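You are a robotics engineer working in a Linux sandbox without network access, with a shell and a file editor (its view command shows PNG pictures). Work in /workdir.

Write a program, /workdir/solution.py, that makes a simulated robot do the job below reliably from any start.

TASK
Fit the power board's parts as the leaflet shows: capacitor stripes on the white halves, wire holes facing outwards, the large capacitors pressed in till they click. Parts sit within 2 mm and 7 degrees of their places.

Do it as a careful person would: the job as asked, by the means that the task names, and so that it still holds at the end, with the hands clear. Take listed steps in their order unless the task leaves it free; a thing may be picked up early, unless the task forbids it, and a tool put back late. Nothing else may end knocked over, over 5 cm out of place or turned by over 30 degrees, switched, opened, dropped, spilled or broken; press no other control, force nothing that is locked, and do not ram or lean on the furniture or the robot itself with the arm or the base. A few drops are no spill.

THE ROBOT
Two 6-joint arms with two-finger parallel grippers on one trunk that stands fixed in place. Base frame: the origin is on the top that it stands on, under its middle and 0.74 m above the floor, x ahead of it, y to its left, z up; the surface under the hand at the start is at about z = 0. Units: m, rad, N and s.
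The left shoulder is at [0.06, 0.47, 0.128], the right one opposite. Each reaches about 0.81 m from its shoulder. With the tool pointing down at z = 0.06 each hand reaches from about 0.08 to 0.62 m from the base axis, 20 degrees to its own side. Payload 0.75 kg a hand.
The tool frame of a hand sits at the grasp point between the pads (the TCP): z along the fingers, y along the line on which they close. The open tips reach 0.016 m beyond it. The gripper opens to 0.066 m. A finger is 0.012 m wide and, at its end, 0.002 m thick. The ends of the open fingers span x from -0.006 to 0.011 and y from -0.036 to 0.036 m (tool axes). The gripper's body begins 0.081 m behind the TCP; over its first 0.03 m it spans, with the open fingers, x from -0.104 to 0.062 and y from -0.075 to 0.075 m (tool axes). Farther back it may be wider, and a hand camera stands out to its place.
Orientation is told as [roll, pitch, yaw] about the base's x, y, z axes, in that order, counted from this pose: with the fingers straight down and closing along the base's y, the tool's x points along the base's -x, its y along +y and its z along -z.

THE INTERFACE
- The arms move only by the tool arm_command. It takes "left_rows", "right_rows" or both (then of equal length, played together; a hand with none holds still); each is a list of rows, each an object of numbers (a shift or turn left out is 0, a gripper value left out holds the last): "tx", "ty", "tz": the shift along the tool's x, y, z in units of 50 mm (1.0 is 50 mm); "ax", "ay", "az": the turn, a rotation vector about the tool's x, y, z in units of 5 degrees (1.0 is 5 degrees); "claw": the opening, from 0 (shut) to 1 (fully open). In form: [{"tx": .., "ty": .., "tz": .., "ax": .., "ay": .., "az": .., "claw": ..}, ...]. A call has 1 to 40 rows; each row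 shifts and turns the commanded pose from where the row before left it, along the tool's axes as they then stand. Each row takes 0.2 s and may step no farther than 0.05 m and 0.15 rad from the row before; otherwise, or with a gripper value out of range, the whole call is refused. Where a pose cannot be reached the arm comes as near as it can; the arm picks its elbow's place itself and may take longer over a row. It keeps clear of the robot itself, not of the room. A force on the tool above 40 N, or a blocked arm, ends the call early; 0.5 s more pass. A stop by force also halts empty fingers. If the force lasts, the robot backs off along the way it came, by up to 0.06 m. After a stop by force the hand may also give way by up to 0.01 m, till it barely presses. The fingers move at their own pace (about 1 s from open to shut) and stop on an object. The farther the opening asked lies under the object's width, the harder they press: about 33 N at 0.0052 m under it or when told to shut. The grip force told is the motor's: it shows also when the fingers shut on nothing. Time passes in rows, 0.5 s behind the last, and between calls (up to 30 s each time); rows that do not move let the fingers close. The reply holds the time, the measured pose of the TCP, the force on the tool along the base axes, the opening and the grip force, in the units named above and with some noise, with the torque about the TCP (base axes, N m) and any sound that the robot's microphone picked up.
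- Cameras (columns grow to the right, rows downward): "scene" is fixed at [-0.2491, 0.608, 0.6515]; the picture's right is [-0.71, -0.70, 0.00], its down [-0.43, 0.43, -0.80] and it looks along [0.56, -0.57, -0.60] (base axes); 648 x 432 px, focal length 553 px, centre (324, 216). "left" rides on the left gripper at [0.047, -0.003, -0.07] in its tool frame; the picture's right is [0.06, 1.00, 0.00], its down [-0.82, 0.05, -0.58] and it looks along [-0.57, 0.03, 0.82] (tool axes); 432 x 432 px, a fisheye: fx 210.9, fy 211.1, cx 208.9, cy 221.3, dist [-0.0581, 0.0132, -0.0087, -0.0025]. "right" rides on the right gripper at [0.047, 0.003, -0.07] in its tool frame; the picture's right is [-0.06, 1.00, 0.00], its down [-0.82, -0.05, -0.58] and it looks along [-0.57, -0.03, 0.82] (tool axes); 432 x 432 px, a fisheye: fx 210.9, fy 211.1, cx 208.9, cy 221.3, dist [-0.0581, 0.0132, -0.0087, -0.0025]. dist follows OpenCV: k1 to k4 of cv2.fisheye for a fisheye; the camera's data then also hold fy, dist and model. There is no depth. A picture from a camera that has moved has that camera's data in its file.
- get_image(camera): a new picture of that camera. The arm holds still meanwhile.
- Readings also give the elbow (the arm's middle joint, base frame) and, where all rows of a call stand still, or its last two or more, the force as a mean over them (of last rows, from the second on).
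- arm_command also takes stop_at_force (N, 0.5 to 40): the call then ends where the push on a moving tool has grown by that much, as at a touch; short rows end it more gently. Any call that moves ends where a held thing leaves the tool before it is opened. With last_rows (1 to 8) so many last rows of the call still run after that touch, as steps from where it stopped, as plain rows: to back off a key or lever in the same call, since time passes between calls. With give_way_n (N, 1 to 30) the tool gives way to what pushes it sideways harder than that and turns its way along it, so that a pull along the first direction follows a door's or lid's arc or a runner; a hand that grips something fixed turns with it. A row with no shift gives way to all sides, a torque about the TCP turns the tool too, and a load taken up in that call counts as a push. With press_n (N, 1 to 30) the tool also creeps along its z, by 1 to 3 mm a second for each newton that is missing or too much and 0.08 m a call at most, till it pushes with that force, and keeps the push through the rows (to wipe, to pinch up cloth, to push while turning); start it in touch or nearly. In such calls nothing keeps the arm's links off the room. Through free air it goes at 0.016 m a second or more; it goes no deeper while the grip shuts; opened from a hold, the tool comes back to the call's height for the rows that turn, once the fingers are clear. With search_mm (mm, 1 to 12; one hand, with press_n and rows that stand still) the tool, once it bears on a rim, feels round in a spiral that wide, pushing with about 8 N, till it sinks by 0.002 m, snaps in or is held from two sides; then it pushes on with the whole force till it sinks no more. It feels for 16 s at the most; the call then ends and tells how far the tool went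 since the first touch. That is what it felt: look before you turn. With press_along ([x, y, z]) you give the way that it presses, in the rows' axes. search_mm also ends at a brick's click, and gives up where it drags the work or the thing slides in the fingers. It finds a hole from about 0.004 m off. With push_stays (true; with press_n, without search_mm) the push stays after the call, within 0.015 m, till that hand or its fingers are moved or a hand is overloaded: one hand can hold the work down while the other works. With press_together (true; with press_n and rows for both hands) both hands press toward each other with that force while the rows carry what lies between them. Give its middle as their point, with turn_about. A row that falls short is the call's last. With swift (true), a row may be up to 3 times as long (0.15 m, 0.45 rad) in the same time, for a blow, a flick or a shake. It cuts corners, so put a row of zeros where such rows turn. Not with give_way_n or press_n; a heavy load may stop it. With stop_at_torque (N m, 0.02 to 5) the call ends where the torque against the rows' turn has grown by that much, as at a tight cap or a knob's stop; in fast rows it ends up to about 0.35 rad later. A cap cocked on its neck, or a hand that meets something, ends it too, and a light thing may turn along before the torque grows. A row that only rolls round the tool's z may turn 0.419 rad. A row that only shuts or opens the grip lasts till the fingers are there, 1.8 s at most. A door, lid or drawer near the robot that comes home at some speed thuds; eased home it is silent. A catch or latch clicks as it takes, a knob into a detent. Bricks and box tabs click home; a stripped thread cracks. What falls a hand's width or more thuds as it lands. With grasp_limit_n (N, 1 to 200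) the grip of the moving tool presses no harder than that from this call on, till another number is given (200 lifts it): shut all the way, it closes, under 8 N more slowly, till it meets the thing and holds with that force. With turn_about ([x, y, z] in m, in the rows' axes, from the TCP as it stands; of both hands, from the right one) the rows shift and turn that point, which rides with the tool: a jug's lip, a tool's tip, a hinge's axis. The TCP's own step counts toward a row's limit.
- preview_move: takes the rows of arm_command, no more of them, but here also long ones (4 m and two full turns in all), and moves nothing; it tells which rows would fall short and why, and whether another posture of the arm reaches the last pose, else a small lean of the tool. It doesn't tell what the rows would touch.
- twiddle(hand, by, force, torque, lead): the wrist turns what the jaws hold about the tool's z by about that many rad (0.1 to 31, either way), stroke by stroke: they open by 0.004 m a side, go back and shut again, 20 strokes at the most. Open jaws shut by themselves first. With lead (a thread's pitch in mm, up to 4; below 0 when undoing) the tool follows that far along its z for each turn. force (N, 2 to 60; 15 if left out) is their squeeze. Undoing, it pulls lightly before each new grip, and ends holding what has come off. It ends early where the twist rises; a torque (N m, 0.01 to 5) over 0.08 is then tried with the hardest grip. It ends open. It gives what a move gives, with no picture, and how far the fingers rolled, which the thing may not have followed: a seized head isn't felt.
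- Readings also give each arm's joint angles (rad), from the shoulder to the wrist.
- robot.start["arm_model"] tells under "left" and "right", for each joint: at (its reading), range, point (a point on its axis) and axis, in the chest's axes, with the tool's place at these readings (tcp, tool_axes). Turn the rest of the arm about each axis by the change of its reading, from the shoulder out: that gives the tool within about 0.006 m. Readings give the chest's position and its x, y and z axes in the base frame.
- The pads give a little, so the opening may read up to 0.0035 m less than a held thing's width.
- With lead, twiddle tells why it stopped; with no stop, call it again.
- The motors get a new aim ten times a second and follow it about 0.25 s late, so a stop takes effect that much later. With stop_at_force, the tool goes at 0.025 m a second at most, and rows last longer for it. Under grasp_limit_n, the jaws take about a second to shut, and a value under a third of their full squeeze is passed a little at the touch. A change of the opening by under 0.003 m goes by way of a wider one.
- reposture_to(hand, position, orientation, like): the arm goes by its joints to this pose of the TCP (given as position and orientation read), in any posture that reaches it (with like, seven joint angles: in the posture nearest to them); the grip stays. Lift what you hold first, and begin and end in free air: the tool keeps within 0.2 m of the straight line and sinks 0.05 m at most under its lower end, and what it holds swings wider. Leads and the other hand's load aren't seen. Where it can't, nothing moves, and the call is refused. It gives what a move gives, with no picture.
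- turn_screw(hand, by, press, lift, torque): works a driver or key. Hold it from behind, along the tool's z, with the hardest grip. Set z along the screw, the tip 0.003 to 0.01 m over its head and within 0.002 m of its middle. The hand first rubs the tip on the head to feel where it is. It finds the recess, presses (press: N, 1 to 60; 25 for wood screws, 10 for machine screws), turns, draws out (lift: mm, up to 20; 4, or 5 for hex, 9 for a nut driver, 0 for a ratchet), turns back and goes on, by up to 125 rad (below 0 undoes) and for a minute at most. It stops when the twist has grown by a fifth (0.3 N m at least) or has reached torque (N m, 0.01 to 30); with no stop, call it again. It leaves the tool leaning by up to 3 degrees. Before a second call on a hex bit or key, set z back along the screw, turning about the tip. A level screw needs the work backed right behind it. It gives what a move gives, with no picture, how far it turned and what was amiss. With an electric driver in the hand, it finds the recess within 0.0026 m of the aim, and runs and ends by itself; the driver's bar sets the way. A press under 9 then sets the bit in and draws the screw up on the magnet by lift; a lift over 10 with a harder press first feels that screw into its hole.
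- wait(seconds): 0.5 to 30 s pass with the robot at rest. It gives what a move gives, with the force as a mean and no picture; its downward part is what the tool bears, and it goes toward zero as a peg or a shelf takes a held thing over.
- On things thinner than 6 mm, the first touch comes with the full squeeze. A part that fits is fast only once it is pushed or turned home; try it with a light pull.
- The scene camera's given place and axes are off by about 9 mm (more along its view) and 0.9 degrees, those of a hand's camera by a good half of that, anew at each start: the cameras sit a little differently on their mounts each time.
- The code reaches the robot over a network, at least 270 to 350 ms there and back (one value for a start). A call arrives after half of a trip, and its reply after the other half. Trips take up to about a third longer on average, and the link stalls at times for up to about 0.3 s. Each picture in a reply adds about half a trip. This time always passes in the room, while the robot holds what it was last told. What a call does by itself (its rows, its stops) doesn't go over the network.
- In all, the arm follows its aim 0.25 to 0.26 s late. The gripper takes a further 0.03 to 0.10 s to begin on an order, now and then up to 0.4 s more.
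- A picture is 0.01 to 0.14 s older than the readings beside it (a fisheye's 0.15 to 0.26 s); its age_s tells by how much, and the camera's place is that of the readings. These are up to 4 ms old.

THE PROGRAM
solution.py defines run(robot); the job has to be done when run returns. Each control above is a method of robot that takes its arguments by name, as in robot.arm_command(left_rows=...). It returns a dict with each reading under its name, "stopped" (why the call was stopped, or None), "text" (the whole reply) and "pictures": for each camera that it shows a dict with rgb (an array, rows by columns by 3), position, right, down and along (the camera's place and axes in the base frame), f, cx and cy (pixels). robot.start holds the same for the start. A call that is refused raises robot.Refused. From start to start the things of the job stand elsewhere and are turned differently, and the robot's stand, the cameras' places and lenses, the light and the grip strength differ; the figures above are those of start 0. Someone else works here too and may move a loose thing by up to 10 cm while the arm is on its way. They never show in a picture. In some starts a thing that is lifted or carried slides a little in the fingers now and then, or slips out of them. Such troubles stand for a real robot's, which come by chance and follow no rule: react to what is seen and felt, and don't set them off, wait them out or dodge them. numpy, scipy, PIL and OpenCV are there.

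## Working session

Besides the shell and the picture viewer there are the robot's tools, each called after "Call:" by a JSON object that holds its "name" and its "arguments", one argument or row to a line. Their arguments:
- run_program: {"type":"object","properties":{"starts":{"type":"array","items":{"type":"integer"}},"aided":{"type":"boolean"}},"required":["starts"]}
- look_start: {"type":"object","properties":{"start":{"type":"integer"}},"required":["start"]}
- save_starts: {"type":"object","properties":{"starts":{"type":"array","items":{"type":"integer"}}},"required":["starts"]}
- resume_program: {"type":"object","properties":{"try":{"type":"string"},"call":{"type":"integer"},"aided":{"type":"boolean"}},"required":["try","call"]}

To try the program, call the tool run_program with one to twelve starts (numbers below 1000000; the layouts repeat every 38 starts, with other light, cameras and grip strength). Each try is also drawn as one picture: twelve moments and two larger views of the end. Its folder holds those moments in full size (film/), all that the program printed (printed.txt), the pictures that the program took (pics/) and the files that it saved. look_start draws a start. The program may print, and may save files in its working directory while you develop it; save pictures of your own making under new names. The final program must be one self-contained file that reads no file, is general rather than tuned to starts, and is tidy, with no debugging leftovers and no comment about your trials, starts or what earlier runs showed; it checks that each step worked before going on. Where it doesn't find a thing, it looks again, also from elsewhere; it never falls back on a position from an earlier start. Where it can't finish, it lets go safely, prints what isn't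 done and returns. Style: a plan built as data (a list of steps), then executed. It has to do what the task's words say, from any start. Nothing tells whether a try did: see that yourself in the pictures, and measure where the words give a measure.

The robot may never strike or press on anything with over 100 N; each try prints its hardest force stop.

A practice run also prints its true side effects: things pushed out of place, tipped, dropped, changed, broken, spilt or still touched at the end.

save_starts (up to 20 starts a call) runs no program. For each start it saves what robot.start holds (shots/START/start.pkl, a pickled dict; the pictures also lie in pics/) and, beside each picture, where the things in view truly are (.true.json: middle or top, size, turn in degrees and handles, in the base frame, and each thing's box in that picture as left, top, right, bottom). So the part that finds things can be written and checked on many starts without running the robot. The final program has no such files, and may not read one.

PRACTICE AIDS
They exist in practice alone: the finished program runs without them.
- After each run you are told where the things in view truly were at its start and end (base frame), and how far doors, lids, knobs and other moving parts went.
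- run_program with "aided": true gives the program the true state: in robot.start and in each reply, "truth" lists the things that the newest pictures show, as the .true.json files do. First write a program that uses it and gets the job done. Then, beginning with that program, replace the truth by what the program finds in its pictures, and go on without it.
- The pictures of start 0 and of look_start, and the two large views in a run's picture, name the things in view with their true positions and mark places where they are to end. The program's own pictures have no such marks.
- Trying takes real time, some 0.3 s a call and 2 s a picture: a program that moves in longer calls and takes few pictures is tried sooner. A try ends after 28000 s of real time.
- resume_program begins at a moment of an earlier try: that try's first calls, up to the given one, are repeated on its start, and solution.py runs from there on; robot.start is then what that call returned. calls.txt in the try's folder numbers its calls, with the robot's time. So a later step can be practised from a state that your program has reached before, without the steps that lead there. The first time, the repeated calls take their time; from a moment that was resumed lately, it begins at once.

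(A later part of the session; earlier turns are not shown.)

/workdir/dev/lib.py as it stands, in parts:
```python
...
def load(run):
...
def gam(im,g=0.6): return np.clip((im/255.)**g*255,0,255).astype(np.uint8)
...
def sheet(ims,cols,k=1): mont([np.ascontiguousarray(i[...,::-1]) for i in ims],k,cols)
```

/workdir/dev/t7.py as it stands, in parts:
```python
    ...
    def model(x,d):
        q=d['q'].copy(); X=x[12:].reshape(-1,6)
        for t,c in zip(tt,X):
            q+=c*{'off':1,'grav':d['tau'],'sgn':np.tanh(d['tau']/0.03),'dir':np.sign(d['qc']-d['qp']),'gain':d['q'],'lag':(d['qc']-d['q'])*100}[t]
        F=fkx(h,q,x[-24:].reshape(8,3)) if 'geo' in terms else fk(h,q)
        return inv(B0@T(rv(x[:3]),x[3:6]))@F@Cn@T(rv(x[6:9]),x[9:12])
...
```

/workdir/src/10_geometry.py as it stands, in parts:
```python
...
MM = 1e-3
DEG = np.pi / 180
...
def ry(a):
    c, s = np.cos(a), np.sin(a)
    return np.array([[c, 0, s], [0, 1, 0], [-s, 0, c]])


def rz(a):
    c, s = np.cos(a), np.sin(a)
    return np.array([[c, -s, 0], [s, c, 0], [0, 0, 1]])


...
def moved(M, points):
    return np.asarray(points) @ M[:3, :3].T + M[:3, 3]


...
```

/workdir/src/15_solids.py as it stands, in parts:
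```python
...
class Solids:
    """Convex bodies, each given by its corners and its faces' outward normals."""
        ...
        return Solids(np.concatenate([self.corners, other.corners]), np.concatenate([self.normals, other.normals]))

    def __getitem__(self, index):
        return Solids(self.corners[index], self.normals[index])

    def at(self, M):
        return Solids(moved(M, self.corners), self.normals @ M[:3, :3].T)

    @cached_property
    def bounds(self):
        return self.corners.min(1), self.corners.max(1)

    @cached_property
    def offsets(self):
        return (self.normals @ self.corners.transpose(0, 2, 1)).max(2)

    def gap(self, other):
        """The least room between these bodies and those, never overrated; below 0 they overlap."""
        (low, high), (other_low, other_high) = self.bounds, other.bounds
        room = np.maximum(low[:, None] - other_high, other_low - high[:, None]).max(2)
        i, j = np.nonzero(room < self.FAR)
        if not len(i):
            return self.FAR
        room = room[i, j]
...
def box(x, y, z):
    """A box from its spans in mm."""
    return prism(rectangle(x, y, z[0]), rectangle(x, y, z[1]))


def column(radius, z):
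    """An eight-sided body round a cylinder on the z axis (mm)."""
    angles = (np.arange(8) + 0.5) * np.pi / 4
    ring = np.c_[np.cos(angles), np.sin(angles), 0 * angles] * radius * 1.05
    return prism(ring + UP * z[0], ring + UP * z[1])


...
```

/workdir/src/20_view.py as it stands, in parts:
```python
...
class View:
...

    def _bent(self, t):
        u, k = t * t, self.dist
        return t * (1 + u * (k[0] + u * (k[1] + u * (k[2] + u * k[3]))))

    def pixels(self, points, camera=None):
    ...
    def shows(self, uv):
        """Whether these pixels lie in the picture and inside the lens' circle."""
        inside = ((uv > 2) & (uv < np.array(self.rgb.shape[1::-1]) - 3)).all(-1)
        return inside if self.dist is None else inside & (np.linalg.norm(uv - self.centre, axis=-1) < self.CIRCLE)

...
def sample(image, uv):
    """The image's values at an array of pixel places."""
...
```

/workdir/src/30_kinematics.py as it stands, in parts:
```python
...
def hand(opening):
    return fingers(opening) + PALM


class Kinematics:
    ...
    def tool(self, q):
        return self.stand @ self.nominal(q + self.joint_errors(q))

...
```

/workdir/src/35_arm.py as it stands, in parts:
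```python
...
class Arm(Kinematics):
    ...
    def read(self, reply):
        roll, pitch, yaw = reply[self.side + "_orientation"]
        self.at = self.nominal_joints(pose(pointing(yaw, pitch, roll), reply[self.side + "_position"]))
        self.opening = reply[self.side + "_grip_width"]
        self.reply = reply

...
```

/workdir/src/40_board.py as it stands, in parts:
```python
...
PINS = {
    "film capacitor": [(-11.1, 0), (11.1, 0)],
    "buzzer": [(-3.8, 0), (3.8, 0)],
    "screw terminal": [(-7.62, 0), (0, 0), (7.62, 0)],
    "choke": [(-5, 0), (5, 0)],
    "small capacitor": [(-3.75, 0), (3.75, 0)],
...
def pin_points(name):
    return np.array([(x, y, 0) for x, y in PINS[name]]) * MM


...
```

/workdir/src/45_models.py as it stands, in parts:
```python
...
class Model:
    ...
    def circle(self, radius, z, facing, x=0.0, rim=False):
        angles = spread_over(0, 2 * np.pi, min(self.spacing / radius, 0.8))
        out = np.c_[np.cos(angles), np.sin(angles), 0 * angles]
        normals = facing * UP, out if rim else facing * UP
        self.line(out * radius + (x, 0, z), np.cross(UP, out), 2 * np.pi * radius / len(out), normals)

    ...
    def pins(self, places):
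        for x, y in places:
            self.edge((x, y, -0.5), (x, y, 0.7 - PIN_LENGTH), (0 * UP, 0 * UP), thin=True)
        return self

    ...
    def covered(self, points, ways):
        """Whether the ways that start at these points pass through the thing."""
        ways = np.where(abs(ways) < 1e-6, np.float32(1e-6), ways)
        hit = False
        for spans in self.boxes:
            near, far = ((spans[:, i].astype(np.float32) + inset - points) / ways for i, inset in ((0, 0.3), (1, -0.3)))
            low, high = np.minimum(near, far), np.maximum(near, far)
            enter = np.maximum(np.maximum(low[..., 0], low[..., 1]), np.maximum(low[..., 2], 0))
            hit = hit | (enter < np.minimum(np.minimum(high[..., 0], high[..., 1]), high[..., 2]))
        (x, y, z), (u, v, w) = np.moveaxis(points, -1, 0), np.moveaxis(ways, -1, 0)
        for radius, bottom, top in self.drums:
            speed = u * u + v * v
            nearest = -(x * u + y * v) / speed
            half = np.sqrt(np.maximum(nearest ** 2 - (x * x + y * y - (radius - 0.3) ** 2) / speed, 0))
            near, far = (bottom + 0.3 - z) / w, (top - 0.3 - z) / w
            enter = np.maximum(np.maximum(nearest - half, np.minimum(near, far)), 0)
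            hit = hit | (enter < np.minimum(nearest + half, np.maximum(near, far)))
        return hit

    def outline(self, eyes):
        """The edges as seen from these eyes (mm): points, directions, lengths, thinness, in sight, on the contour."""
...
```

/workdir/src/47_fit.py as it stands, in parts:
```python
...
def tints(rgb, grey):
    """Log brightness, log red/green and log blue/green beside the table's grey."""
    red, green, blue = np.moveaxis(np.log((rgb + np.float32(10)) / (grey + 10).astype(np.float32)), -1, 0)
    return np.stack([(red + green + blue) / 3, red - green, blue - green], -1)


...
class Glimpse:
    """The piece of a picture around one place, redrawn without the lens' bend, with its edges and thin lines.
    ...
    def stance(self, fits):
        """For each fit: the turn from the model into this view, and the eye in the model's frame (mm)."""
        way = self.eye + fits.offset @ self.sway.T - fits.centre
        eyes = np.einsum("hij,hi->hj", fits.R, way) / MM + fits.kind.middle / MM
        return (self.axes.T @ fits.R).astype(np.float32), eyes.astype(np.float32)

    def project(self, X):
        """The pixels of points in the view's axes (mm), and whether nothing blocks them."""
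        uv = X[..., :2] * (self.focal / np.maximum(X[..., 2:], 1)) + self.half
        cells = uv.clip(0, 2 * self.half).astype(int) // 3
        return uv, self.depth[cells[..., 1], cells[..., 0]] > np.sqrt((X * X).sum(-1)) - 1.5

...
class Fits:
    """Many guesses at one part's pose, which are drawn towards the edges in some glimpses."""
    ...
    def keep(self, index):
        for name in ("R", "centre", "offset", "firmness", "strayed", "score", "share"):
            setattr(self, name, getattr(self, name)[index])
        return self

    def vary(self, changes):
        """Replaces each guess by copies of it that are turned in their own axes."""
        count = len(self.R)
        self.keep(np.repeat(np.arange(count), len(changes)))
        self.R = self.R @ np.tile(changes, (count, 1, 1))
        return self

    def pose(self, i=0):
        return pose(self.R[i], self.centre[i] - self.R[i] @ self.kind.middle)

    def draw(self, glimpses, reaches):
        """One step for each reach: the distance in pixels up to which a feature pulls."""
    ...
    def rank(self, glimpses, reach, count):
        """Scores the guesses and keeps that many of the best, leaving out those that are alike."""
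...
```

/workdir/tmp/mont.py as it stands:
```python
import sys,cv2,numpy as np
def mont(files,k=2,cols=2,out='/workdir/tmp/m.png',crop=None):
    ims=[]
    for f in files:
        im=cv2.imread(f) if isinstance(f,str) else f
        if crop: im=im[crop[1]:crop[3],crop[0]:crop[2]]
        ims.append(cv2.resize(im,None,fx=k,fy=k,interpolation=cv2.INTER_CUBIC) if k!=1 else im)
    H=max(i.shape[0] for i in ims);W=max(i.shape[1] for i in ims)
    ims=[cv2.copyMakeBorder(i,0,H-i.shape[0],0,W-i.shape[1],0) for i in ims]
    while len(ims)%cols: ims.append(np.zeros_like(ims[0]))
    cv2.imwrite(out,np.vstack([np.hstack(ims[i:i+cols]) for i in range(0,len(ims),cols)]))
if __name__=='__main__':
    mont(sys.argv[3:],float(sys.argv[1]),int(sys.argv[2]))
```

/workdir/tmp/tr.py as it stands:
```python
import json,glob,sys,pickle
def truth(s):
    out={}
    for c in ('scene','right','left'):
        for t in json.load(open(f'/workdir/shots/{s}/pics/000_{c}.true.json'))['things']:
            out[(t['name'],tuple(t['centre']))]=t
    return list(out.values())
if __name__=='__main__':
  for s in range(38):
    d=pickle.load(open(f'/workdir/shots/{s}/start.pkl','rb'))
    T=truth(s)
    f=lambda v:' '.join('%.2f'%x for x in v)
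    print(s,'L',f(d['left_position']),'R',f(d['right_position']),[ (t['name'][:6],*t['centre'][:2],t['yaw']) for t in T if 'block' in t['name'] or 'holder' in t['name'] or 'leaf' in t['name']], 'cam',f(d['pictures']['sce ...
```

```bash
cd /workdir; cat src/40_board.py src/60_cell.py
```

```text
# ---------------------------------------------------------------- the board

BOARD_TOP = 0.022

# Each part's pins, in mm from its middle, in its own axes.
PINS = {
    "film capacitor": [(-11.1, 0), (11.1, 0)],
    "buzzer": [(-3.8, 0), (3.8, 0)],
    "screw terminal": [(-7.62, 0), (0, 0), (7.62, 0)],
    "choke": [(-5, 0), (5, 0)],
    "small capacitor": [(-3.75, 0), (3.75, 0)],
    "power relay": [(-3.78, 11), (3.78, 11), (0, -11)],
    "transformer": [(-12.5, -10), (-12.5, 10), (12.5, -5), (12.5, 5)],
    "heat sink": [(-13.4, 0), (-5.45, -4), (0, -4), (5.45, -4), (13.4, 0)],
    "large capacitor": [(-5, 0), (5, 0)],
}

# The leaflet, in its order: part, place on the board (mm) and turn (degrees). A capacitor's
# stripe is on its +x, a terminal's wire holes on its -y, a relay's bar on its +y.
LEAFLET = [
    ("film capacitor", -72, -14, 0),
    ("buzzer", 82, 0, 0),
    ("screw terminal", -80, -52, 0),
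    ("screw terminal", -38, -52, 0),
    ("choke", -26, -4, 0),
    ("small capacitor", 12, 0, 90),
    ("small capacitor", 48, 0, -90),
    ("power relay", 2, -42, 0),
    ("power relay", 38, -42, 0),
    ("power relay", 74, -42, 0),
    ("transformer", -70, 32, 0),
    ("heat sink", 72, 42, 0),
    ("large capacitor", -16, 40, 0),
    ("large capacitor", 26, 40, 0),
]


def pin_points(name):
    return np.array([(x, y, 0) for x, y in PINS[name]]) * MM


def place_pose(x, y, degrees):
    return pose(rz(degrees * DEG), (x * MM, y * MM, 0))


HOLES = np.vstack([moved(place_pose(*place), pin_points(name)) for name, *place in LEAFLET])


def board_guesses(view):
    """Poses of green patches on the table that have about the board's size, the likeliest first."""
    step = 0.003
    xs, ys = np.arange(-0.05, 0.7, step), np.arange(-0.5, 0.5, step)
    grid = np.stack(np.broadcast_arrays(xs, ys[:, None], BOARD_TOP), -1)
    red, green, blue = np.moveaxis(sample(view.rgb.astype(np.float32), view.pixels(grid)), -1, 0)
    mask = ((green > 1.2 * red + 5) & (green > 1.1 * blue + 5)).astype(np.uint8)
    mask = cv2.morphologyEx(cv2.morphologyEx(mask, cv2.MORPH_CLOSE, np.ones((3, 3))), cv2.MORPH_OPEN, np.ones((3, 3)))
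    guesses = []
    for outline in cv2.findContours(mask, cv2.RETR_EXTERNAL, cv2.CHAIN_APPROX_SIMPLE)[0]:
        (x, y), (length, width), angle = cv2.minAreaRect(outline)
        if length < width:
            length, width, angle = width, length, angle + 90
        misfit = np.hypot(length * step - 0.2, width * step - 0.13)
        if misfit < 0.07:
            middle = (xs[0] + x * step, ys[0] + y * step, BOARD_TOP)
            guesses += [(misfit, pose(rz((angle % 180 - half) * DEG), middle)) for half in (180, 0)]
    return [M for _, M in sorted(guesses, key=lambda guess: guess[0])]


def hole_candidates(view, camera, scale, reach):
    """Pixels that look like ringed holes, for a camera's pose in the board's frame."""
    xs, ys = (np.arange(-r, r, 1 / scale) for r in reach)
    plane = np.stack([*np.meshgrid(xs, ys), np.zeros((len(ys), len(xs)))], -1) * MM
    flat = sample(view.rgb.astype(np.float32), view.pixels(plane, camera))
    light = flat[..., 0] * 0.7 + flat[..., 1] * 0.3
    g = np.arange(-3 * scale, 3 * scale + 1) / scale
    r = np.hypot(*np.meshgrid(g, g))
    ring, core = np.exp(-((r - 1.9) / 0.6) ** 2), np.exp(-(r / 0.8) ** 2)
    score = cv2.filter2D(light, -1, ring / ring.sum() - core / core.sum())
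    score /= cv2.GaussianBlur(light, (0, 0), 2 * scale) + 20
    peak = (score == cv2.dilate(score, np.ones((4 * scale + 1,) * 2))) & (score > 0.05)
    i, j = np.nonzero(peak[1:-1, 1:-1])
    best = np.argsort(-score[i + 1, j + 1])[:150]
    i, j = i[best] + 1, j[best] + 1

    def between(before, after):
        return (before - after) / np.minimum(before - 2 * score[i, j] + after, -1e-9) / 2 / scale

    x = xs[j] + between(score[i, j - 1], score[i, j + 1])
    y = ys[i] + between(score[i - 1, j], score[i + 1, j])
    return np.c_[x, y, 0 * x] * MM


def fit_camera(view, camera, points, uv):
    """The camera's pose that shows these points at these pixels, and the fit's information."""
    for _ in range(6):
        now = view.pixels(points, camera)
        J = np.stack([(view.pixels(points, camera @ from_twist(d)) - now).ravel() / 1e-6
                      for d in np.eye(6) * 1e-6], 1)
        miss = np.linalg.norm(uv - now, axis=1)
        weight = np.repeat(1 / (1 + (miss / max(0.25, 2 * np.median(miss))) ** 2), 2)
        information = J.T @ (J * weight[:, None]) + np.eye(6)
        camera = camera @ from_twist(np.linalg.solve(information, J.T @ (weight * (uv - now).ravel())))
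    return camera, information / 0.15 ** 2


def match_holes(view, camera, found, guess, tolerances):
    """Pairs holes with candidates ever more tightly. Gives the camera, information and count."""
    uv, information, count = view.pixels(found, camera), None, 0
    for tolerance in tolerances:
        distance, index = cKDTree(found).query(guess)
        paired = distance < tolerance * MM
        count = paired.sum()
        if count < 7:
            return camera, None, 0
        camera, information = fit_camera(view, camera, HOLES[paired], uv[index[paired]])
        d = view.rays(uv, camera)
        found, guess = camera[:3, 3] - d * (camera[2, 3] / d[:, 2:]), HOLES
    return camera, information, count


def register_board(view, camera, doubt):
    """The camera's pose in the board's frame, from a guess that is off by up to doubt (m)."""
    if doubt > 0.002:
        found = hole_candidates(view, camera, 2, np.array([100, 65]) + doubt / MM)
        if len(found) < 7:
            return camera, None, 0
        tree, options = cKDTree(found), []
        wide = doubt > 0.015
        for angle in np.arange(-12, 13, 2) * DEG if wide else (-2 * DEG, 0, 2 * DEG):
            for size in (0.88, 0.92, 0.96, 1, 1.04, 1.08, 1.13) if wide else (0.96, 1, 1.04):
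                pattern = size * HOLES @ rz(angle).T
                moves = (found[:, None] - pattern).reshape(-1, 3)
                moves = moves[np.linalg.norm(moves, axis=1) < doubt]
                if len(moves):
                    votes = cKDTree(moves).query_ball_point(moves, 0.0025, return_length=True)
                    guess = pattern + moves[votes.argmax()]
                    options.append((np.exp(-(tree.query(guess)[0] / 0.0025) ** 2).sum(), guess))
        options.sort(key=lambda option: -option[0])
        tried = [match_holes(view, camera, found, guess, (3.5, 3, 2.5, 2, 1.2, 0.8))
                 for _, guess in options[:6]]
        camera, information, count = max(tried, key=lambda t: t[2], default=(camera, None, 0))
        if not count:
            return camera, None, 0
    found = hole_candidates(view, camera, 3, (95, 60))
    return match_holes(view, camera, found, HOLES, (2, 1, 0.7))


class Calibration:
    """Finds the board's pose and both arms' errors from the hand cameras' views of the board."""

    UNSTEADY = np.diag(np.repeat([0.001, 0.0002], 3) ** 2)

    def __init__(self, arms, board):
        self.arms, self.board, self.sightings = arms, board, []

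    def add(self, view, doubt, least=14):
        camera, information, count = register_board(view, inverse(self.board) @ view.pose, doubt)
        if count < least:
            return False
        root = np.linalg.cholesky(np.linalg.inv(np.linalg.inv(information) + self.UNSTEADY)).T
        self.sightings.append((view.arm, view.joints, inverse(camera), root))
        self.solve()
        return True

    def solve(self):
        def misses(x):
            self._set(x)
            back = inverse(self.board)
            seen = [root @ to_twist(from_board @ back @ arm.camera(q))
                    for arm, q, from_board, root in self.sightings]
            return np.concatenate(seen + [arm.errors / arm.SPREAD for arm in self.arms])

        yaw = rotvec(self.board[:3, :3])[2]
        x = np.concatenate([[*self.board[:2, 3], yaw]] + [arm.errors for arm in self.arms])
        self.fit = least_squares(misses, x, loss="soft_l1", f_scale=2.5, x_scale=0.01, max_nfev=12, ftol=1e-4)
        self._set(self.fit.x)

    def _set(self, x):
        self.board = pose(rz(x[2]), (x[0], x[1], BOARD_TOP))
        for arm, errors in zip(self.arms, np.split(x[3:], len(self.arms))):
            arm.set_errors(errors.copy())



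# ---------------------------------------------------------------- the two arms in the room

class Trouble(Exception):
    """A step did not work out."""


def leaning(tilt, azimuth):
    """The turn that tips the upright by tilt towards an azimuth."""
    return rz(azimuth) @ ry(tilt) @ rz(-azimuth)


def effort(a, b):
    """How long the way between two postures is, roughly in seconds."""
    return np.linalg.norm((b - a) * [2, 2, 1.5, 0.8, 1, 0.8])


SIGHT = ry(-10 * DEG) @ UP
LOOKS = [(tilt, leaning(tilt * DEG, azimuth * DEG) @ pointing(yaw * DEG))
         for tilt in (0, 15, 30, 45) for azimuth in range(0, 360 if tilt else 1, 45) for yaw in range(0, 360, 45)]
UNSEEN = (prism(rectangle((430, 800), (-800, 300), 0), rectangle((625, 800), (-800, 300), 270))
          + box((-100, 900), (-500, 600), (0, 55)))


class Cell:
    """Both arms, and what is known of the things around them."""

    def __init__(self, robot):
        self.robot = robot
        self.arms = [Arm(side, robot) for side in SIDE]
        self.fixtures = UNSEEN
        self.parts = []

    def other(self, arm):
        return self.arms[1 - self.arms.index(arm)]

    def scenery(self, without=None):
        loose = [part.solids() for part in self.parts if part is not without and part.holder is None]
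        return TABLE + POST + self.fixtures + together(loose)

    def carried(self, arm, opening=0.0):
        held = [part.kind.solids.at(part.pose) for part in self.parts if part.holder is arm]
        return hand(round(max(opening, arm.opening), 3)) + together(held)

    def body(self, arm):
        return together(arm.bodies(arm.at, self.carried(arm))) + arm.base

    def travel(self, arm, goal, opening=None, rest=0):
        """Takes an arm to a posture by a clear way. The other one makes room if it has to."""
        other, carried = self.other(arm), self.carried(arm, opening or 0.0)
        way = None
        if clearance(arm, goal, carried, self.body(other)) > 0.002:
            way = find_way(arm, goal, carried, self.scenery() + self.body(other))
        if way is None and effort(other.at, self.parking(other)) > 0.2 and effort(goal, self.parking(arm)) > 0.2:
            self.park(other)
            way = find_way(arm, goal, carried, self.scenery() + self.body(other))
        if way is None:
            raise Trouble(f"no clear way for the {arm.side} arm")
        stopped = arm.follow(way, opening, rest)["stopped"]
        if stopped:
            raise Trouble(f"the {arm.side} arm was stopped on its way: {stopped}")

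    @staticmethod
    def parking(arm):
        return arm.joints(pose(pointing(), (0.27, 0.37 * SIDE[arm.side], 0.2)))

    def park(self, arm):
        if effort(arm.at, self.parking(arm)) > 0.2:
            self.travel(arm, self.parking(arm))

    def viewpoints(self, arm, target, distance, shun=()):
        """Free postures that show a point to an arm's camera from above, but unlike the shunned views."""
        options, before = [], [unit(target - view.pose[:3, 3]) for view in shun]
        for tilt, R in LOOKS:
            sight = R @ SIGHT
            q = arm.reach(pose(R, target - sight * distance - R @ arm.mount[:3, 3]))
            if q is not None:
                alike = sum(max(0.0, 45 - np.arccos(min(sight @ d, 1.0)) / DEG) for d in before)
                options.append((effort(arm.at, q) + 3 * np.arccos(-sight[2]) ** 2 + 0.02 * tilt + 0.15 * alike, q))
        scenery, carried = self.scenery(), self.carried(arm, FULL_OPENING)
        for _, q in sorted(options, key=lambda option: option[0]):
            if clearance(arm, q, carried, scenery) > 0.012:
                yield q

    def look_at(self, arm, target, distance, shun=()):
        """A picture of a point from about that far, taken with the fingers wide open, or None."""
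        for farther in (1, 1.3):
            for q in self.viewpoints(arm, np.array(target), distance * farther, shun):
                self.travel(arm, q, FULL_OPENING, rest=2)
                return arm.look()
        return None

    def nearest_arm(self, point):
        return min(self.arms, key=lambda arm: np.linalg.norm(arm.shoulder - point))
```

```bash
cd /workdir/dev; cat lib.py rec.py hooks.py d1.py; ls ../runs ../runs/016_start7 | head -60
```

```text
import glob as _g, os as _o
_o.environ.setdefault('OPENBLAS_NUM_THREADS','1')
for _f in sorted(_g.glob('/workdir/src/*.py')): exec(compile(open(_f).read(),_f,'exec'))
import sys,glob,json,pickle
sys.path.insert(0,'/workdir/tmp')
from mont import mont
from tr import truth
np.set_printoptions(precision=3,suppress=True,linewidth=200)
def save(name,im,k=1):
    if k!=1: im=cv2.resize(im,None,fx=k,fy=k,interpolation=cv2.INTER_CUBIC)
    cv2.imwrite('/workdir/tmp/'+name+'.png',np.ascontiguousarray(im[...,::-1] if im.ndim==3 else im))
def load_old(run):
    L=pickle.load(open(f'/workdir/runs/{run}/log.pkl','rb')); out=[]; last=L['start']
    K={h:Kinematics(h,L['start']) for h in SIDE}
    for e in L['log']:
        if e['kind']=='pic':
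            v=View(e['rep']['pictures'][e['cam']]); v.read=last; v.tag=e.get('tag'); v.truth=e['rep'].get('truth'); out.append(v); v.name=e['cam']
            if e['cam'] in K:
                v.arm=K[e['cam']]; v.joints=v.arm.nominal_joints(v.told@inverse(v.arm.told_mount)); v.opening=last[e['cam']+'_grip_width']
        else: last=e['rep']
    return L,K,out
def load(run):
    L=pickle.load(open(f'/workdir/runs/{run}/log.pkl','rb')); out=[]; last=L['start']
    K={h:Kinematics(h,L['start']) for h in SIDE}
    for h in K:
        if 'errors' in L['extra']: K[h].set_errors(L['extra']['errors'][h])
    for i,e in enumerate(L['log']):
        if e['kind']=='pic':
            v=View(e['rep']['pictures'][e['cam']]); v.read=last; v.tag=e.get('tag'); v.truth=e['rep'].get('truth'); out.append(v); v.name=e['cam']; v.call=i+1; v.hands=e.get('hands')
            if e['cam'] in K:
                v.arm=K[e['cam']]; v.joints=v.arm.nominal_joints(v.told@inverse(v.arm.told_mount)); v.opening=last[e['cam']+'_grip_width']; v.pose=v.arm.camera(v.joints)
        else: last=e['rep']
    return L,K,out
def gam(im,g=0.6): return np.clip((im/255.)**g*255,0,255).astype(np.uint8)
def crop(v,c,half=0.035,n=300,camera=None):
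    M=v.pose if camera is None else camera
    c=np.array(c,float); z=unit(c-M[:3,3]); x=unit(M[:3,0]-z*(z@M[:3,0])); y=np.cross(z,x)
    a,b=np.meshgrid(*[np.linspace(-half,half,n)]*2)
    uv=v.pixels(c+a[...,None]*x+b[...,None]*y,M).astype(np.float32)
    return cv2.remap(v.rgb,uv[...,0],uv[...,1],cv2.INTER_CUBIC)
def sheet(ims,cols,k=1): mont([np.ascontiguousarray(i[...,::-1]) for i in ims],k,cols)

import pickle as _pickle
class Recorder:
    def __init__(s, robot): s._r = robot; s.start = robot.start; s.Refused = robot.Refused; s.log = []; s.last = robot.start; s.tag = None; s.extra = {}
    def __getattr__(s, name):
        def call(**k):
            rep = getattr(s._r, name)(**k); s.last = {**s.last, **rep}
            s.log.append(dict(kind='pic' if name == 'get_image' else name, args=k, rep=rep, cam=k.get('camera'), tag=s.tag)); return rep
        return call
    def dump(s): _pickle.dump(dict(start=s.start, log=s.log, extra=s.extra), open('log.pkl', 'wb'))
np.set_printoptions(precision=2, suppress=True, linewidth=200)
def run(robot):
    r = Recorder(robot)
    try: main(r)
    finally: r.dump()

_follow = Arm.follow
def _logged(self, path, *a, **k):
    q0, aim0, b = self.at.copy(), self.aim.copy(), self.bias.copy(); rep = _follow(self, path, *a, **k)
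    self.robot.extra.setdefault('moves', []).append((self.side, q0, aim0, np.array(path), self.aim.copy(), self.at.copy(), b, k)); return rep
Arm.follow = _logged
_look = Arm.look
def _look2(self):
    v = _look(self); r = self.robot
    r.log[-1].update(pose=v.pose, hands={h: (a.here(), a.opening, a.at.copy()) for h, a in getattr(r, 'arms_', {}).items()}); return v
Arm.look = _look2
def sounds(rep): return [l for l in rep['text'].split('\n') if not l.startswith(('left_', 'right_', 'chest', 'clock', 'left joints', 'right joints'))]
def calibrate(c):
    r = c.robot; r.tag = 'cal'; C = None
    for a in c.arms: c.park(a)
    for a in c.arms:
        g = a.sign; mid = np.array([0.25, 0, 0.02]) if C is None else C.board[:3, 3]; shun = []
        for _ in range(4):
            v = c.look_at(a, mid, 0.19, shun); ok = False; Bs = board_guesses(v); shun = [v]
            for B in Bs:
                T = Calibration(c.arms, B) if C is None else C
                ok = T.add(v, 0.02 if C is None else 0.06)
                if ok: C = T; break
            if ok: break
            if Bs: mid = Bs[0][:3, 3]
            print('again', a.side, mid)
        b = C.board[:3, 3]; n = 1
        for yaw, pitch, roll, d, dx, dy in ((150, 20, 0, .09, 0, -.04), (110, -10, 15, .11, 0, .02), (70, 25, -20, .1, -.02, -.04), (30, -15, 20, .09, .02, 0), (0, 10, 0, .13, 0, -.03), (20, 30, 10, .08, 0, -.05), (-80, 0, 35, .1, 0, -.03)):
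            R = pointing(g * yaw * DEG, pitch * DEG, roll * g * DEG); B = pose(R, np.array([b[0] + dx, b[1] + g * dy, .02]) - R @ [-0.45, 0, 0.89] * d); B[2, 3] = max(B[2, 3], 0.085)
            if a.reach(B) is not None: c.travel(a, a.reach(B), rest=3); n += C.add(a.look(), 0.03 if n < 2 else 0.014)
        r.tag = 'survey'
        for x, y in ((0.34, 0.08), (0.48, 0.08), (0.48, 0.24), (0.48, 0.4), (0.34, 0.44), (0.34, 0.24), (0.2, 0.38), (0.2, 0.24), (0.06, 0.24), (0.12, 0.08)):
            if a.side == 'left' or y < 0.3: c.look_at(a, (x, y * SIDE[a.side], 0), 0.24)
        r.tag = 'cal'; c.park(a)
    r.extra['errors'] = {a.side: a.errors for a in c.arms}; r.extra['board'] = C.board
def main(r):
    c = Cell(r); r.arms_ = {a.side: a for a in c.arms}; calibrate(c)
    r.tag = 'scene'; r.get_image(camera='scene')
    seen = {(t['name'], round(t['centre'][0], 2), round(t['centre'][1], 2)): t for e in [dict(rep=r.start)] + r.log for t in e['rep'].get('truth', []) if t['name'] in PINS}
    for t in sorted(seen.values(), key=lambda t: -t['centre'][1]):
        p = np.array(t['centre']); a = c.nearest_arm(p); r.tag = (t['name'], tuple(t['centre']))
        v = c.look_at(a, p, 0.14)
        if v: c.look_at(a, p, 0.14, [v])
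        else: print('no view', r.tag)
../runs:
003_start5
004_start0
005_start0
006_start0
007_start0
008_start0
008_start10
008_start9
009_start0
009_start9
010_start0
010_start9
011_start0
012_start0
012_start4
012_start5
012_start6
013_start0
013_start4
013_start5
013_start6
014_start4
014_start5
014_start6
014_start9
015_start29
015_start4
015_start5
015_start6
016_start11
016_start21
016_start22
016_start23
016_start25
016_start36
016_start4
016_start7

../runs/016_start7:
calls.txt
film
film.png
log.pkl
pics
printed.txt
solution.py
```

```bash
cd /workdir/dev; cat ../tmp/mont.py ../tmp/tr.py; cat > v1.py <<'E'
from lib import *
L,K,V=load('016_start7')
for v in V:
    if isinstance(v.tag,tuple): print(v.tag, v.name, v.pose[:3,3])
print([ (t['name'],t['centre'],t.get('size'),t.get('yaw'),t.get('tilt')) for t in L['start']['truth']])
print(L['start']['truth'][3])
E
python v1.py
```

```text
import sys,cv2,numpy as np
def mont(files,k=2,cols=2,out='/workdir/tmp/m.png',crop=None):
    ims=[]
    for f in files:
        im=cv2.imread(f) if isinstance(f,str) else f
        if crop: im=im[crop[1]:crop[3],crop[0]:crop[2]]
        ims.append(cv2.resize(im,None,fx=k,fy=k,interpolation=cv2.INTER_CUBIC) if k!=1 else im)
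    H=max(i.shape[0] for i in ims);W=max(i.shape[1] for i in ims)
    ims=[cv2.copyMakeBorder(i,0,H-i.shape[0],0,W-i.shape[1],0) for i in ims]
    while len(ims)%cols: ims.append(np.zeros_like(ims[0]))
    cv2.imwrite(out,np.vstack([np.hstack(ims[i:i+cols]) for i in range(0,len(ims),cols)]))
if __name__=='__main__':
    mont(sys.argv[3:],float(sys.argv[1]),int(sys.argv[2]))
import json,glob,sys,pickle
def truth(s):
    out={}
    for c in ('scene','right','left'):
        for t in json.load(open(f'/workdir/shots/{s}/pics/000_{c}.true.json'))['things']:
            out[(t['name'],tuple(t['centre']))]=t
    return list(out.values())
if __name__=='__main__':
  for s in range(38):
    d=pickle.load(open(f'/workdir/shots/{s}/start.pkl','rb'))
    T=truth(s)
    f=lambda v:' '.join('%.2f'%x for x in v)
    print(s,'L',f(d['left_position']),'R',f(d['right_position']),[ (t['name'][:6],*t['centre'][:2],t['yaw']) for t in T if 'block' in t['name'] or 'holder' in t['name'] or 'leaf' in t['name']], 'cam',f(d['pictures']['scene']['position']),d['chest position'])
('screw terminal', (0.215, 0.419, 0.006)) left [0.18  0.418 0.184]
('screw terminal', (0.215, 0.419, 0.006)) left [0.309 0.389 0.161]
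('small capacitor', (0.346, 0.411, 0.008)) left [0.346 0.382 0.184]
('small capacitor', (0.346, 0.411, 0.008)) left [0.377 0.501 0.163]
('transformer', (0.171, 0.309, 0.017)) left [0.154 0.291 0.154]
('transformer', (0.171, 0.309, 0.017)) left [0.173 0.368 0.144]
('power relay', (0.494, 0.302, 0.007)) left [0.478 0.304 0.191]
('power relay', (0.494, 0.302, 0.007)) left [0.517 0.412 0.15 ]
('power relay', (0.492, 0.259, 0.007)) left [0.524 0.26  0.188]
('power relay', (0.492, 0.259, 0.007)) left [0.45  0.176 0.162]
('choke', (0.159, 0.154, 0.014)) left [0.185 0.131 0.196]
('choke', (0.159, 0.154, 0.014)) left [0.181 0.264 0.158]
('large capacitor', (0.419, 0.125, 0.013)) left [0.418 0.158 0.189]
('large capacitor', (0.419, 0.125, 0.013)) left [0.376 0.038 0.169]
('large capacitor', (0.489, 0.095, 0.018)) left [0.474 0.095 0.199]
('large capacitor', (0.489, 0.095, 0.018)) left [0.522 0.141 0.193]
('buzzer', (0.168, 0.023, 0.01)) left [0.191 0.003 0.187]
('buzzer', (0.168, 0.023, 0.01)) left [0.191 0.134 0.153]
('film capacitor', (0.405, 0.014, 0.006)) left [0.404 0.049 0.186]
('film capacitor', (0.405, 0.014, 0.006)) left [ 0.396 -0.041  0.18 ]
('screw terminal', (0.439, 0.012, 0.006)) left [0.422 0.013 0.183]
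('screw terminal', (0.439, 0.012, 0.006)) left [0.46  0.122 0.15 ]
('small capacitor', (0.383, -0.056, 0.008)) right [ 0.363 -0.081  0.184]
('small capacitor', (0.383, -0.056, 0.008)) right [0.298 0.029 0.147]
('heat sink', (0.406, -0.131, 0.007)) right [ 0.384 -0.111  0.183]
('heat sink', (0.406, -0.131, 0.007)) right [ 0.384 -0.241  0.148]
('power relay', (0.179, -0.182, 0.016)) right [ 0.179 -0.206  0.154]
('power relay', (0.179, -0.182, 0.016)) right [ 0.245 -0.118  0.123]
[('buzzer', [0.168, 0.023, 0.01], [0.018, 0.018, 0.02], -57.0, 0), ('film capacitor', [0.405, 0.014, 0.006], [0.026, 0.011, 0.025], 153.0, 90), ('screw terminal', [0.439, 0.012, 0.006], [0.023, 0.012, 0.023], -55.0, 90), ('screw terminal', [0.215, 0.419, 0.006], [0.023, 0.012, 0.023], 110.0, 90), ('choke', [0.159, 0.154, 0.014], [0.02, 0.02, 0.028], 136.0, 0), ('small capacitor', [0.383, -0.056, 0.008], [0.016, 0.016, 0.031], -115.0, 90), ('small capacitor', [0.346, 0.411, 0.008], [0.016, 0.016, 0.031], 47.0, 90), ('power relay', [0.179, -0.182, 0.016], [0.013, 0.029, 0.031], -60.0, 0), ('power relay', [0.492, 0.259, 0.007], [0.013, 0.029, 0.031], -94.0, 90), ('power relay', [0.494, 0.302, 0.007], [0.013, 0.029, 0.031], -108.0, 90), ('transformer', [0.171, 0.309, 0.017], [0.041, 0.035, 0.034], -160.0, 0), ('heat sink', [0.406, -0.131, 0.007], [0.035, 0.013, 0.044], 93.0, 90), ('large capacitor', [0.489, 0.095, 0.018], [0.025, 0.025, 0.046], 101.0, 62), ('large capacitor', [0.419, 0.125, 0.013], [0.025, 0.025, 0.046], 170.0, 90), ('clock module', [0.409, -0.411, 0.017], [0.024, 0.014, 0.018], -90.0, 0), ('control knob', [0.351, -0.387, 0.022], [0.022, 0.022, 0.016], -90.0, 0)]
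{'name': 'screw terminal', 'centre': [0.215, 0.419, 0.006], 'size': [0.023, 0.012, 0.023], 'yaw': 110.0, 'tilt': 90, 'foot_top_z': [0.0, 0.013]}
```

```bash
cd /workdir/dev; cat > v2.py <<'E'
from lib import *
for run in (7,11,21,22,23,25,4,36):
    L,K,V=load(f'016_start{run}')
    for side in K:
        out=[]
        for v in V:
            if v.name!=side: continue
            # table points by geometry
            T=[t for t in truth(run) if t['name'] not in PINS]
            g=np.stack(np.meshgrid(np.arange(0,0.5,0.01),np.arange(-0.35,0.55,0.01),[0.0]),-1).reshape(-1,3)
            ok=np.ones(len(g),bool); pink=np.zeros(len(g),bool)
            for t in T:
                l=(g-t['centre'])@rz(t['yaw']*DEG); s=np.array(t['size'])/2
                ok&=~((abs(l[:,0])<s[0]+0.03)&(abs(l[:,1])<s[1]+0.03))
                if 'block' in t['name'] and t['centre'][1]>-0.3: pink|=((abs(l[:,0])<s[0]-0.02)&(abs(l[:,1])<s[1]-0.01))
            uv=v.pixels(g); sh=v.shows(uv)&(uv[:,1]<230)
            c=sample(v.rgb.astype(np.float32),uv)
            if (ok&sh).sum()>30 and (pink&sh).sum()>10:
                a,b=np.median(c[ok&sh],0),np.median(c[pink&sh],0)
                out.append([a[1],*np.log(a[[0,2]]/a[1]),*tints(b,a)])
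        out=np.array(out); print(run,side,len(out),out.mean(0),out.std(0))
print([(t['name'],t['centre'],t['size']) for t in T])
E
python v2.py
```

```text
7 left 0 nan nan
7 right 0 nan nan
11 left 11 [142.584   0.002  -0.019   0.022   0.12   -0.021] [7.2   0.015 0.006 0.403 0.166 0.072]
11 right 15 [154.53   -0.048  -0.018   0.136   0.22   -0.006] [8.582 0.017 0.022 0.371 0.052 0.028]
21 left 24 [124.405   0.008  -0.047   0.228   0.197  -0.   ] [26.944  0.062  0.023  0.319  0.052  0.023]
21 right 8 [166.503  -0.001  -0.03   -0.032   0.179  -0.003] [11.674  0.006  0.006  0.442  0.07   0.006]
22 left 0 nan nan
22 right 0 nan nan
23 left 30 [136.74   -0.009  -0.043   0.089   0.204  -0.003] [10.387  0.004  0.01   0.355  0.051  0.013]
23 right 17 [167.612  -0.037  -0.012  -0.195   0.153  -0.012] [14.224  0.021  0.011  0.551  0.098  0.014]
25 left 0 nan nan
25 right 0 nan nan
4 left 0 nan nan
4 right 0 nan nan
36 left 0 nan nan
36 right 0 nan nan
[('clock module', [0.359, -0.461, 0.017], [0.024, 0.014, 0.018]), ('blade fuse', [0.359, -0.413, 0.017], [0.019, 0.005, 0.019])]/workdir/dev/v2.py:21: RuntimeWarning: Mean of empty slice.
  out=np.array(out); print(run,side,len(out),out.mean(0),out.std(0))
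numpy/_core/_methods.py:144: RuntimeWarning: invalid value encountered in scalar divide
  ret = ret.dtype.type(ret / rcount)
numpy/_core/_methods.py:222: RuntimeWarning: Degrees of freedom <= 0 for slice
  ret = _var(a, axis=axis, dtype=dtype, out=out, ddof=ddof,
numpy/_core/_methods.py:180: RuntimeWarning: invalid value encountered in divide
  arrmean = um.true_divide(arrmean, div, out=arrmean,
numpy/_core/_methods.py:214: RuntimeWarning: invalid value encountered in scalar divide
  ret = ret.dtype.type(ret / rcount)
```

```bash
cd /workdir; python - <<'E'
import re
p='src/20_view.py'; s=open(p).read()
s=s.replace('''    def _bent(self, t):''','''    @cached_property
    def grey(self):
        """The colour of the bare table in this picture."""
        pixels = self.rgb[::5, ::5].reshape(-1, 3) + 1.0
        plain = (np.ptp(np.log(pixels), axis=1) < 0.15) & (pixels[:, 1] > 70)
        return np.median(pixels[plain], 0) if plain.sum() > 50 else np.full(3, 140.0)

    def _bent(self, t):''')
open(p,'w').write(s)
E
cat > src/46_kinds.py <<'E'


class Kind:
    """One sort of part. Its frame lies in the middle of its underside, with the pins along -z."""

    def __init__(self, name):
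        self.name, self.pins = name, pin_points(name)
        self.model = MODELS[name].pins(PINS[name])
        self.round = not self.model.boxes
        corners = np.array([[(-r, r), (-r, r), z] for r, *z in self.model.drums] + self.model.boxes)
        low, high = corners[..., 0].min(0), corners[..., 1].max(0)
        self.size, self.middle = (high - low) * MM, (high + low) / 2 * MM
        self.radius = np.linalg.norm(self.size) / 2
        spans = [(self.pins[:, i].min() / MM - 0.7, self.pins[:, i].max() / MM + 0.7) for i in (0, 1)]
        self.body = column(high[0], (0, high[2])) if self.round else box(*zip(low, high))
        self.solids = self.body + box(*spans, (-PIN_LENGTH, 0))


KINDS = {name: Kind(name) for name in MODELS}
E
cd dev; cat >> lib.py <<'E'
def blockers_of(v):
    return hand(round(v.opening,3)).at(v.arm.tool(v.joints)) if v.arm is not None else Solids()
def overlay(g,fits,i=0,k=3,plain=False):
    im=cv2.resize(gam(g.rgb),None,fx=k,fy=k,interpolation=cv2.INTER_CUBIC)
    if plain: return im
    import copy; f=copy.copy(fits); f.keep([i])
    R,eyes=g.stance(f); P,D,Ln,thin,seen,cont=f.kind.model.outline(eyes)
    X=(P-eyes[:,None])@R.transpose(0,2,1); uv,free=g.project(X)
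    for p,s,t,c in zip(uv[0],(seen&free)[0],thin,cont[0]):
        if s: cv2.circle(im,tuple(int(x) for x in ((p+0.5)*k-0.5)*16),16,(0,255,255) if t else (255,0,0) if c else (0,255,0),-1,cv2.LINE_AA,4)
    return im
def close_sets(runs=(7,11,21,22,23,25,4,36)):
    for run in runs:
        L,K,V=load(f'016_start{run}'); T={}
        for v in V:
            for t in v.truth or []: T[(t['name'],tuple(t['centre']))]=t
        for t in L['start']['truth']: T[(t['name'],tuple(t['centre']))]=t
        for tag in dict.fromkeys(v.tag for v in V if isinstance(v.tag,tuple)):
            yield run,T[tag],[v for v in V if v.tag==tag],[v for v in V if v.tag in('survey','cal')]
E
cat > f1.py <<'E'
from lib import *
GRID=np.array([rz(y*DEG)@ry(t*DEG)@rz(s*DEG) for t in (0,30,60,90,120,150,180) for y in range(0,360,30 if t%180 else 360) for s in range(0,360,30 if t%180 else 15)])
name=sys.argv[1]; ims=[]; rng=np.random.default_rng(0)
for run,t,vs,_ in close_sets():
    if t['name']!=name: continue
    k=KINDS[name]; c=np.array(t['centre'])+rng.normal(size=3)*0.002
    t0=time.process_time()
    gs=[Glimpse(v,c,k.radius+0.016,blockers_of(v),sway=1.0) for v in vs]; t1=time.process_time()
    f=Fits(k,GRID,c,[0.3]*3+[0.008]*3,sway=0.3*MM).draw(gs,(6,4,3)).rank(gs,2,20); t2=time.process_time()
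    f.vary(ROUND if k.round else CUBE).draw(gs,(3,2)).rank(gs,1.5,10).draw(gs,(2,1.5,1,1)).rank(gs,1.0,3)
    M=f.pose(); cen=moved(M,[0,0,(k.size[2]-0.0055)/2])
    print(len(ims)//2,run,t['centre'],t['yaw'],t['tilt'],'| d',(cen-t['centre'])/MM,'tilt %.0f yaw %.0f'%(np.arccos(M[2,2])/DEG,np.arctan2(M[1,0],M[0,0])/DEG),f.score.round(),f.share.round(2),'%.2f %.2f %.2f'%(t1-t0,t2-t1,time.process_time()-t2))
    ims+=[cv2.resize(overlay(g,f),(260,260),interpolation=cv2.INTER_AREA) for g in gs]
sheet(ims[:24],6)
E
python f1.py 'film capacitor'
```

```text
0 7 [0.405, 0.014, 0.006] 153.0 90 | d [ 0.251 -0.264 -1.469] tilt 0 yaw 0 [0. 0. 0.] [0. 0. 0.] 0.02 0.13 0.07
1 11 [0.43, 0.099, 0.006] -98.0 90 | d [ 0.21  -1.071 -2.027] tilt 0 yaw 0 [0. 0. 0.] [0. 0. 0.] 0.02 0.12 0.07
2 21 [0.145, 0.1, 0.006] 146.0 90 | d [ 3.748  3.582 -0.236] tilt 98 yaw 146 [558. 544. 530.] [0.7  0.7  0.77] 0.03 0.23 0.08
3 22 [0.52, 0.281, 0.006] -168.0 90 | d [ 2.942 -2.458 -1.03 ] tilt 94 yaw -168 [352. 345. 330.] [0.7  0.74 0.66] 0.01 0.16 0.08
4 23 [0.151, 0.218, 0.006] -115.0 90 | d [-4.65  -0.438 -5.242] tilt 0 yaw 0 [0. 0. 0.] [0. 0. 0.] 0.01 0.07 0.04
5 25 [0.415, 0.079, 0.006] 14.0 90 | d [-1.465 -1.089 -3.383] tilt 0 yaw 0 [0. 0. 0.] [0. 0. 0.] 0.01 0.07 0.04
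6 4 [0.24, 0.324, 0.019] 78.0 3 | d [ 0.823  2.085 -3.007] tilt 0 yaw 0 [0. 0. 0.] [0. 0. 0.] 0.02 0.07 0.05
7 36 [0.404, -0.013, 0.006] -26.0 90 | d [ 2.733 -1.33  -2.047] tilt 0 yaw 0 [0. 0. 0.] [0. 0. 0.] 0.02 0.08 0.05
```

```bash
cd /workdir/dev; cat > v3.py <<'E'
from lib import *
ims=[]
for run,t,vs,_ in close_sets((7,23)):
    if t['name']!='film capacitor': continue
    k=KINDS[t['name']]; c=np.array(t['centre'])
    for v in vs:
        g=Glimpse(v,c,k.radius+0.016,blockers_of(v),sway=1.0); print(v.opening,g.half,g.depth.min(),g.depth.max(),v.pixels(c), len(g.features))
        ims+=[cv2.resize(gam(g.rgb),(260,260)),cv2.resize(np.dstack([g.depth.clip(0,255).astype(np.uint8)]*3),(260,260))]
sheet(ims,4)
E
python v3.py
```

```text
0.066 47 0.0 0.0 [208.566 130.653] 521
0.066 47 0.0 0.0 [207.94  131.209] 693
0.066 47 0.0 0.0 [204.164 129.049] 945
0.066 47 0.0 0.0 [204.718 129.256] 980
```

```bash
cd /workdir/dev; sed -i 's/return hand(round(v.opening,3)).at/return fingers(round(v.opening,3)).at/' lib.py; python f1.py 'film capacitor'
```

```text
0 7 [0.405, 0.014, 0.006] 153.0 90 | d [ 2.501 -2.757 -0.356] tilt 94 yaw 153 [370. 364. 360.] [0.7  0.71 0.67] 0.02 0.19 0.09
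1 11 [0.43, 0.099, 0.006] -98.0 90 | d [ 4.066 -0.481 -1.225] tilt 93 yaw -99 [378. 353. 353.] [0.7  0.68 0.68] 0.01 0.18 0.09
2 21 [0.145, 0.1, 0.006] 146.0 90 | d [ 3.748  3.582 -0.236] tilt 98 yaw 146 [558. 544. 530.] [0.7  0.7  0.77] 0.02 0.16 0.08
3 22 [0.52, 0.281, 0.006] -168.0 90 | d [ 2.942 -2.458 -1.03 ] tilt 94 yaw -168 [352. 345. 330.] [0.7  0.74 0.66] 0.01 0.16 0.08
4 23 [0.151, 0.218, 0.006] -115.0 90 | d [-3.443  3.061 -0.76 ] tilt 89 yaw -114 [328. 323. 294.] [0.61 0.62 0.58] 0.01 0.16 0.08
5 25 [0.415, 0.079, 0.006] 14.0 90 | d [-0.284  1.536  1.57 ] tilt 99 yaw 13 [229. 227. 226.] [0.43 0.43 0.44] 0.01 0.16 0.08
6 4 [0.24, 0.324, 0.019] 78.0 3 | d [ 5.033 -0.705 -0.713] tilt 5 yaw -101 [402. 322. 257.] [0.61 0.44 0.45] 0.02 0.16 0.08
7 36 [0.404, -0.013, 0.006] -26.0 90 | d [ 0.476  0.44  -1.574] tilt 95 yaw -24 [382. 366. 336.] [0.71 0.69 0.74] 0.01 0.16 0.11
```

View /workdir/tmp/m.png

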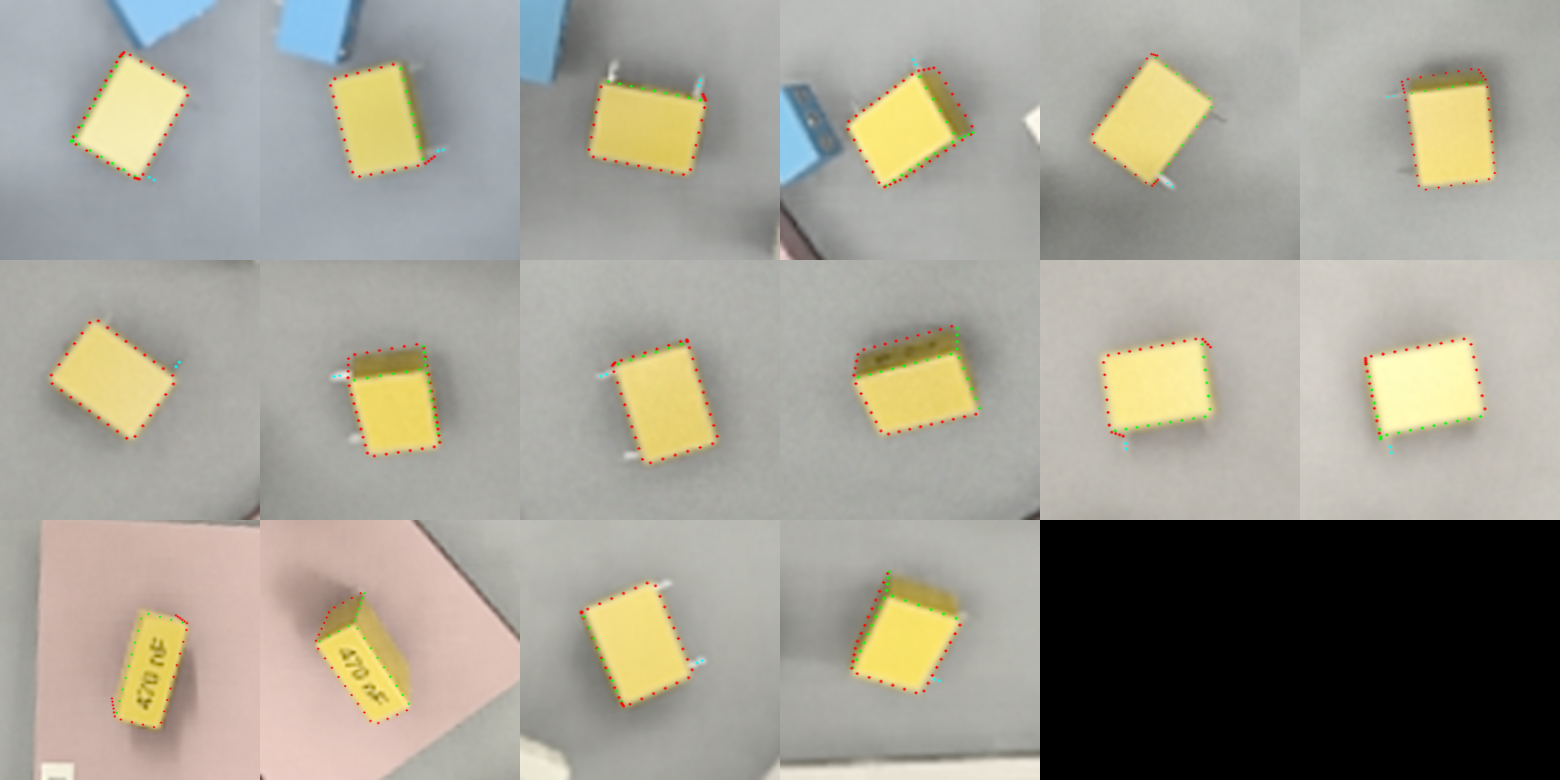

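```bash
cd /workdir; python - <<'E'
p='src/45_models.py'; s=open(p).read()
s=s.replace('''np.minimum(np.minimum(high[..., 0], high[..., 1]), high[..., 2]))''','''np.minimum(np.minimum(high[..., 0], high[..., 1]), np.minimum(high[..., 2], 1)))''')
s=s.replace('''hit = hit | (enter < np.minimum(nearest + half, np.maximum(near, far)))''','''hit = hit | (enter < np.minimum(np.minimum(nearest + half, np.maximum(near, far)), 1))''')
open(p,'w').write(s)
E
cd dev; python f1.py 'heat sink'
```

```text
0 7 [0.406, -0.131, 0.007] 93.0 90 | d [-0.135 -0.728  1.603] tilt 68 yaw 76 [346. 339. 338.] [0.31 0.27 0.29] 0.03 0.60 0.28
1 11 [0.365, -0.268, 0.007] 0.0 90 | d [ 4.028 -0.947 -5.43 ] tilt 92 yaw 0 [533. 530. 481.] [0.49 0.49 0.45] 0.02 0.54 0.27
2 21 [0.115, -0.207, 0.007] -174.0 90 | d [ 1.149  1.247 -3.052] tilt 62 yaw -175 [394. 388. 376.] [0.39 0.38 0.36] 0.02 0.53 0.24
3 22 [0.416, -0.137, 0.007] -95.0 90 | d [ 1.159 -2.632 -1.996] tilt 90 yaw -95 [665. 646. 641.] [0.61 0.59 0.58] 0.02 0.50 0.24
4 23 [0.159, -0.215, 0.016] 92.0 90 | d [-3.437  1.843 -6.648] tilt 93 yaw -88 [566. 554. 546.] [0.56 0.56 0.55] 0.02 0.53 0.29
5 25 [0.403, -0.25, 0.016] 0.0 44 | d [-1.353 -1.852 -3.183] tilt 59 yaw 179 [313. 299. 295.] [0.2  0.19 0.19] 0.03 0.55 0.27
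6 4 [0.274, -0.236, 0.028] 6.0 0 | d [ 1.872  1.505 -1.683] tilt 2 yaw 17 [56. 49. 46.] [0.05 0.04 0.04] 0.03 0.52 0.25
7 36 [0.385, -0.15, 0.007] 0.0 90 | d [ 1.439 -0.89  -2.38 ] tilt 89 yaw 1 [649. 639. 632.] [0.54 0.53 0.51] 0.02 0.54 0.25
```

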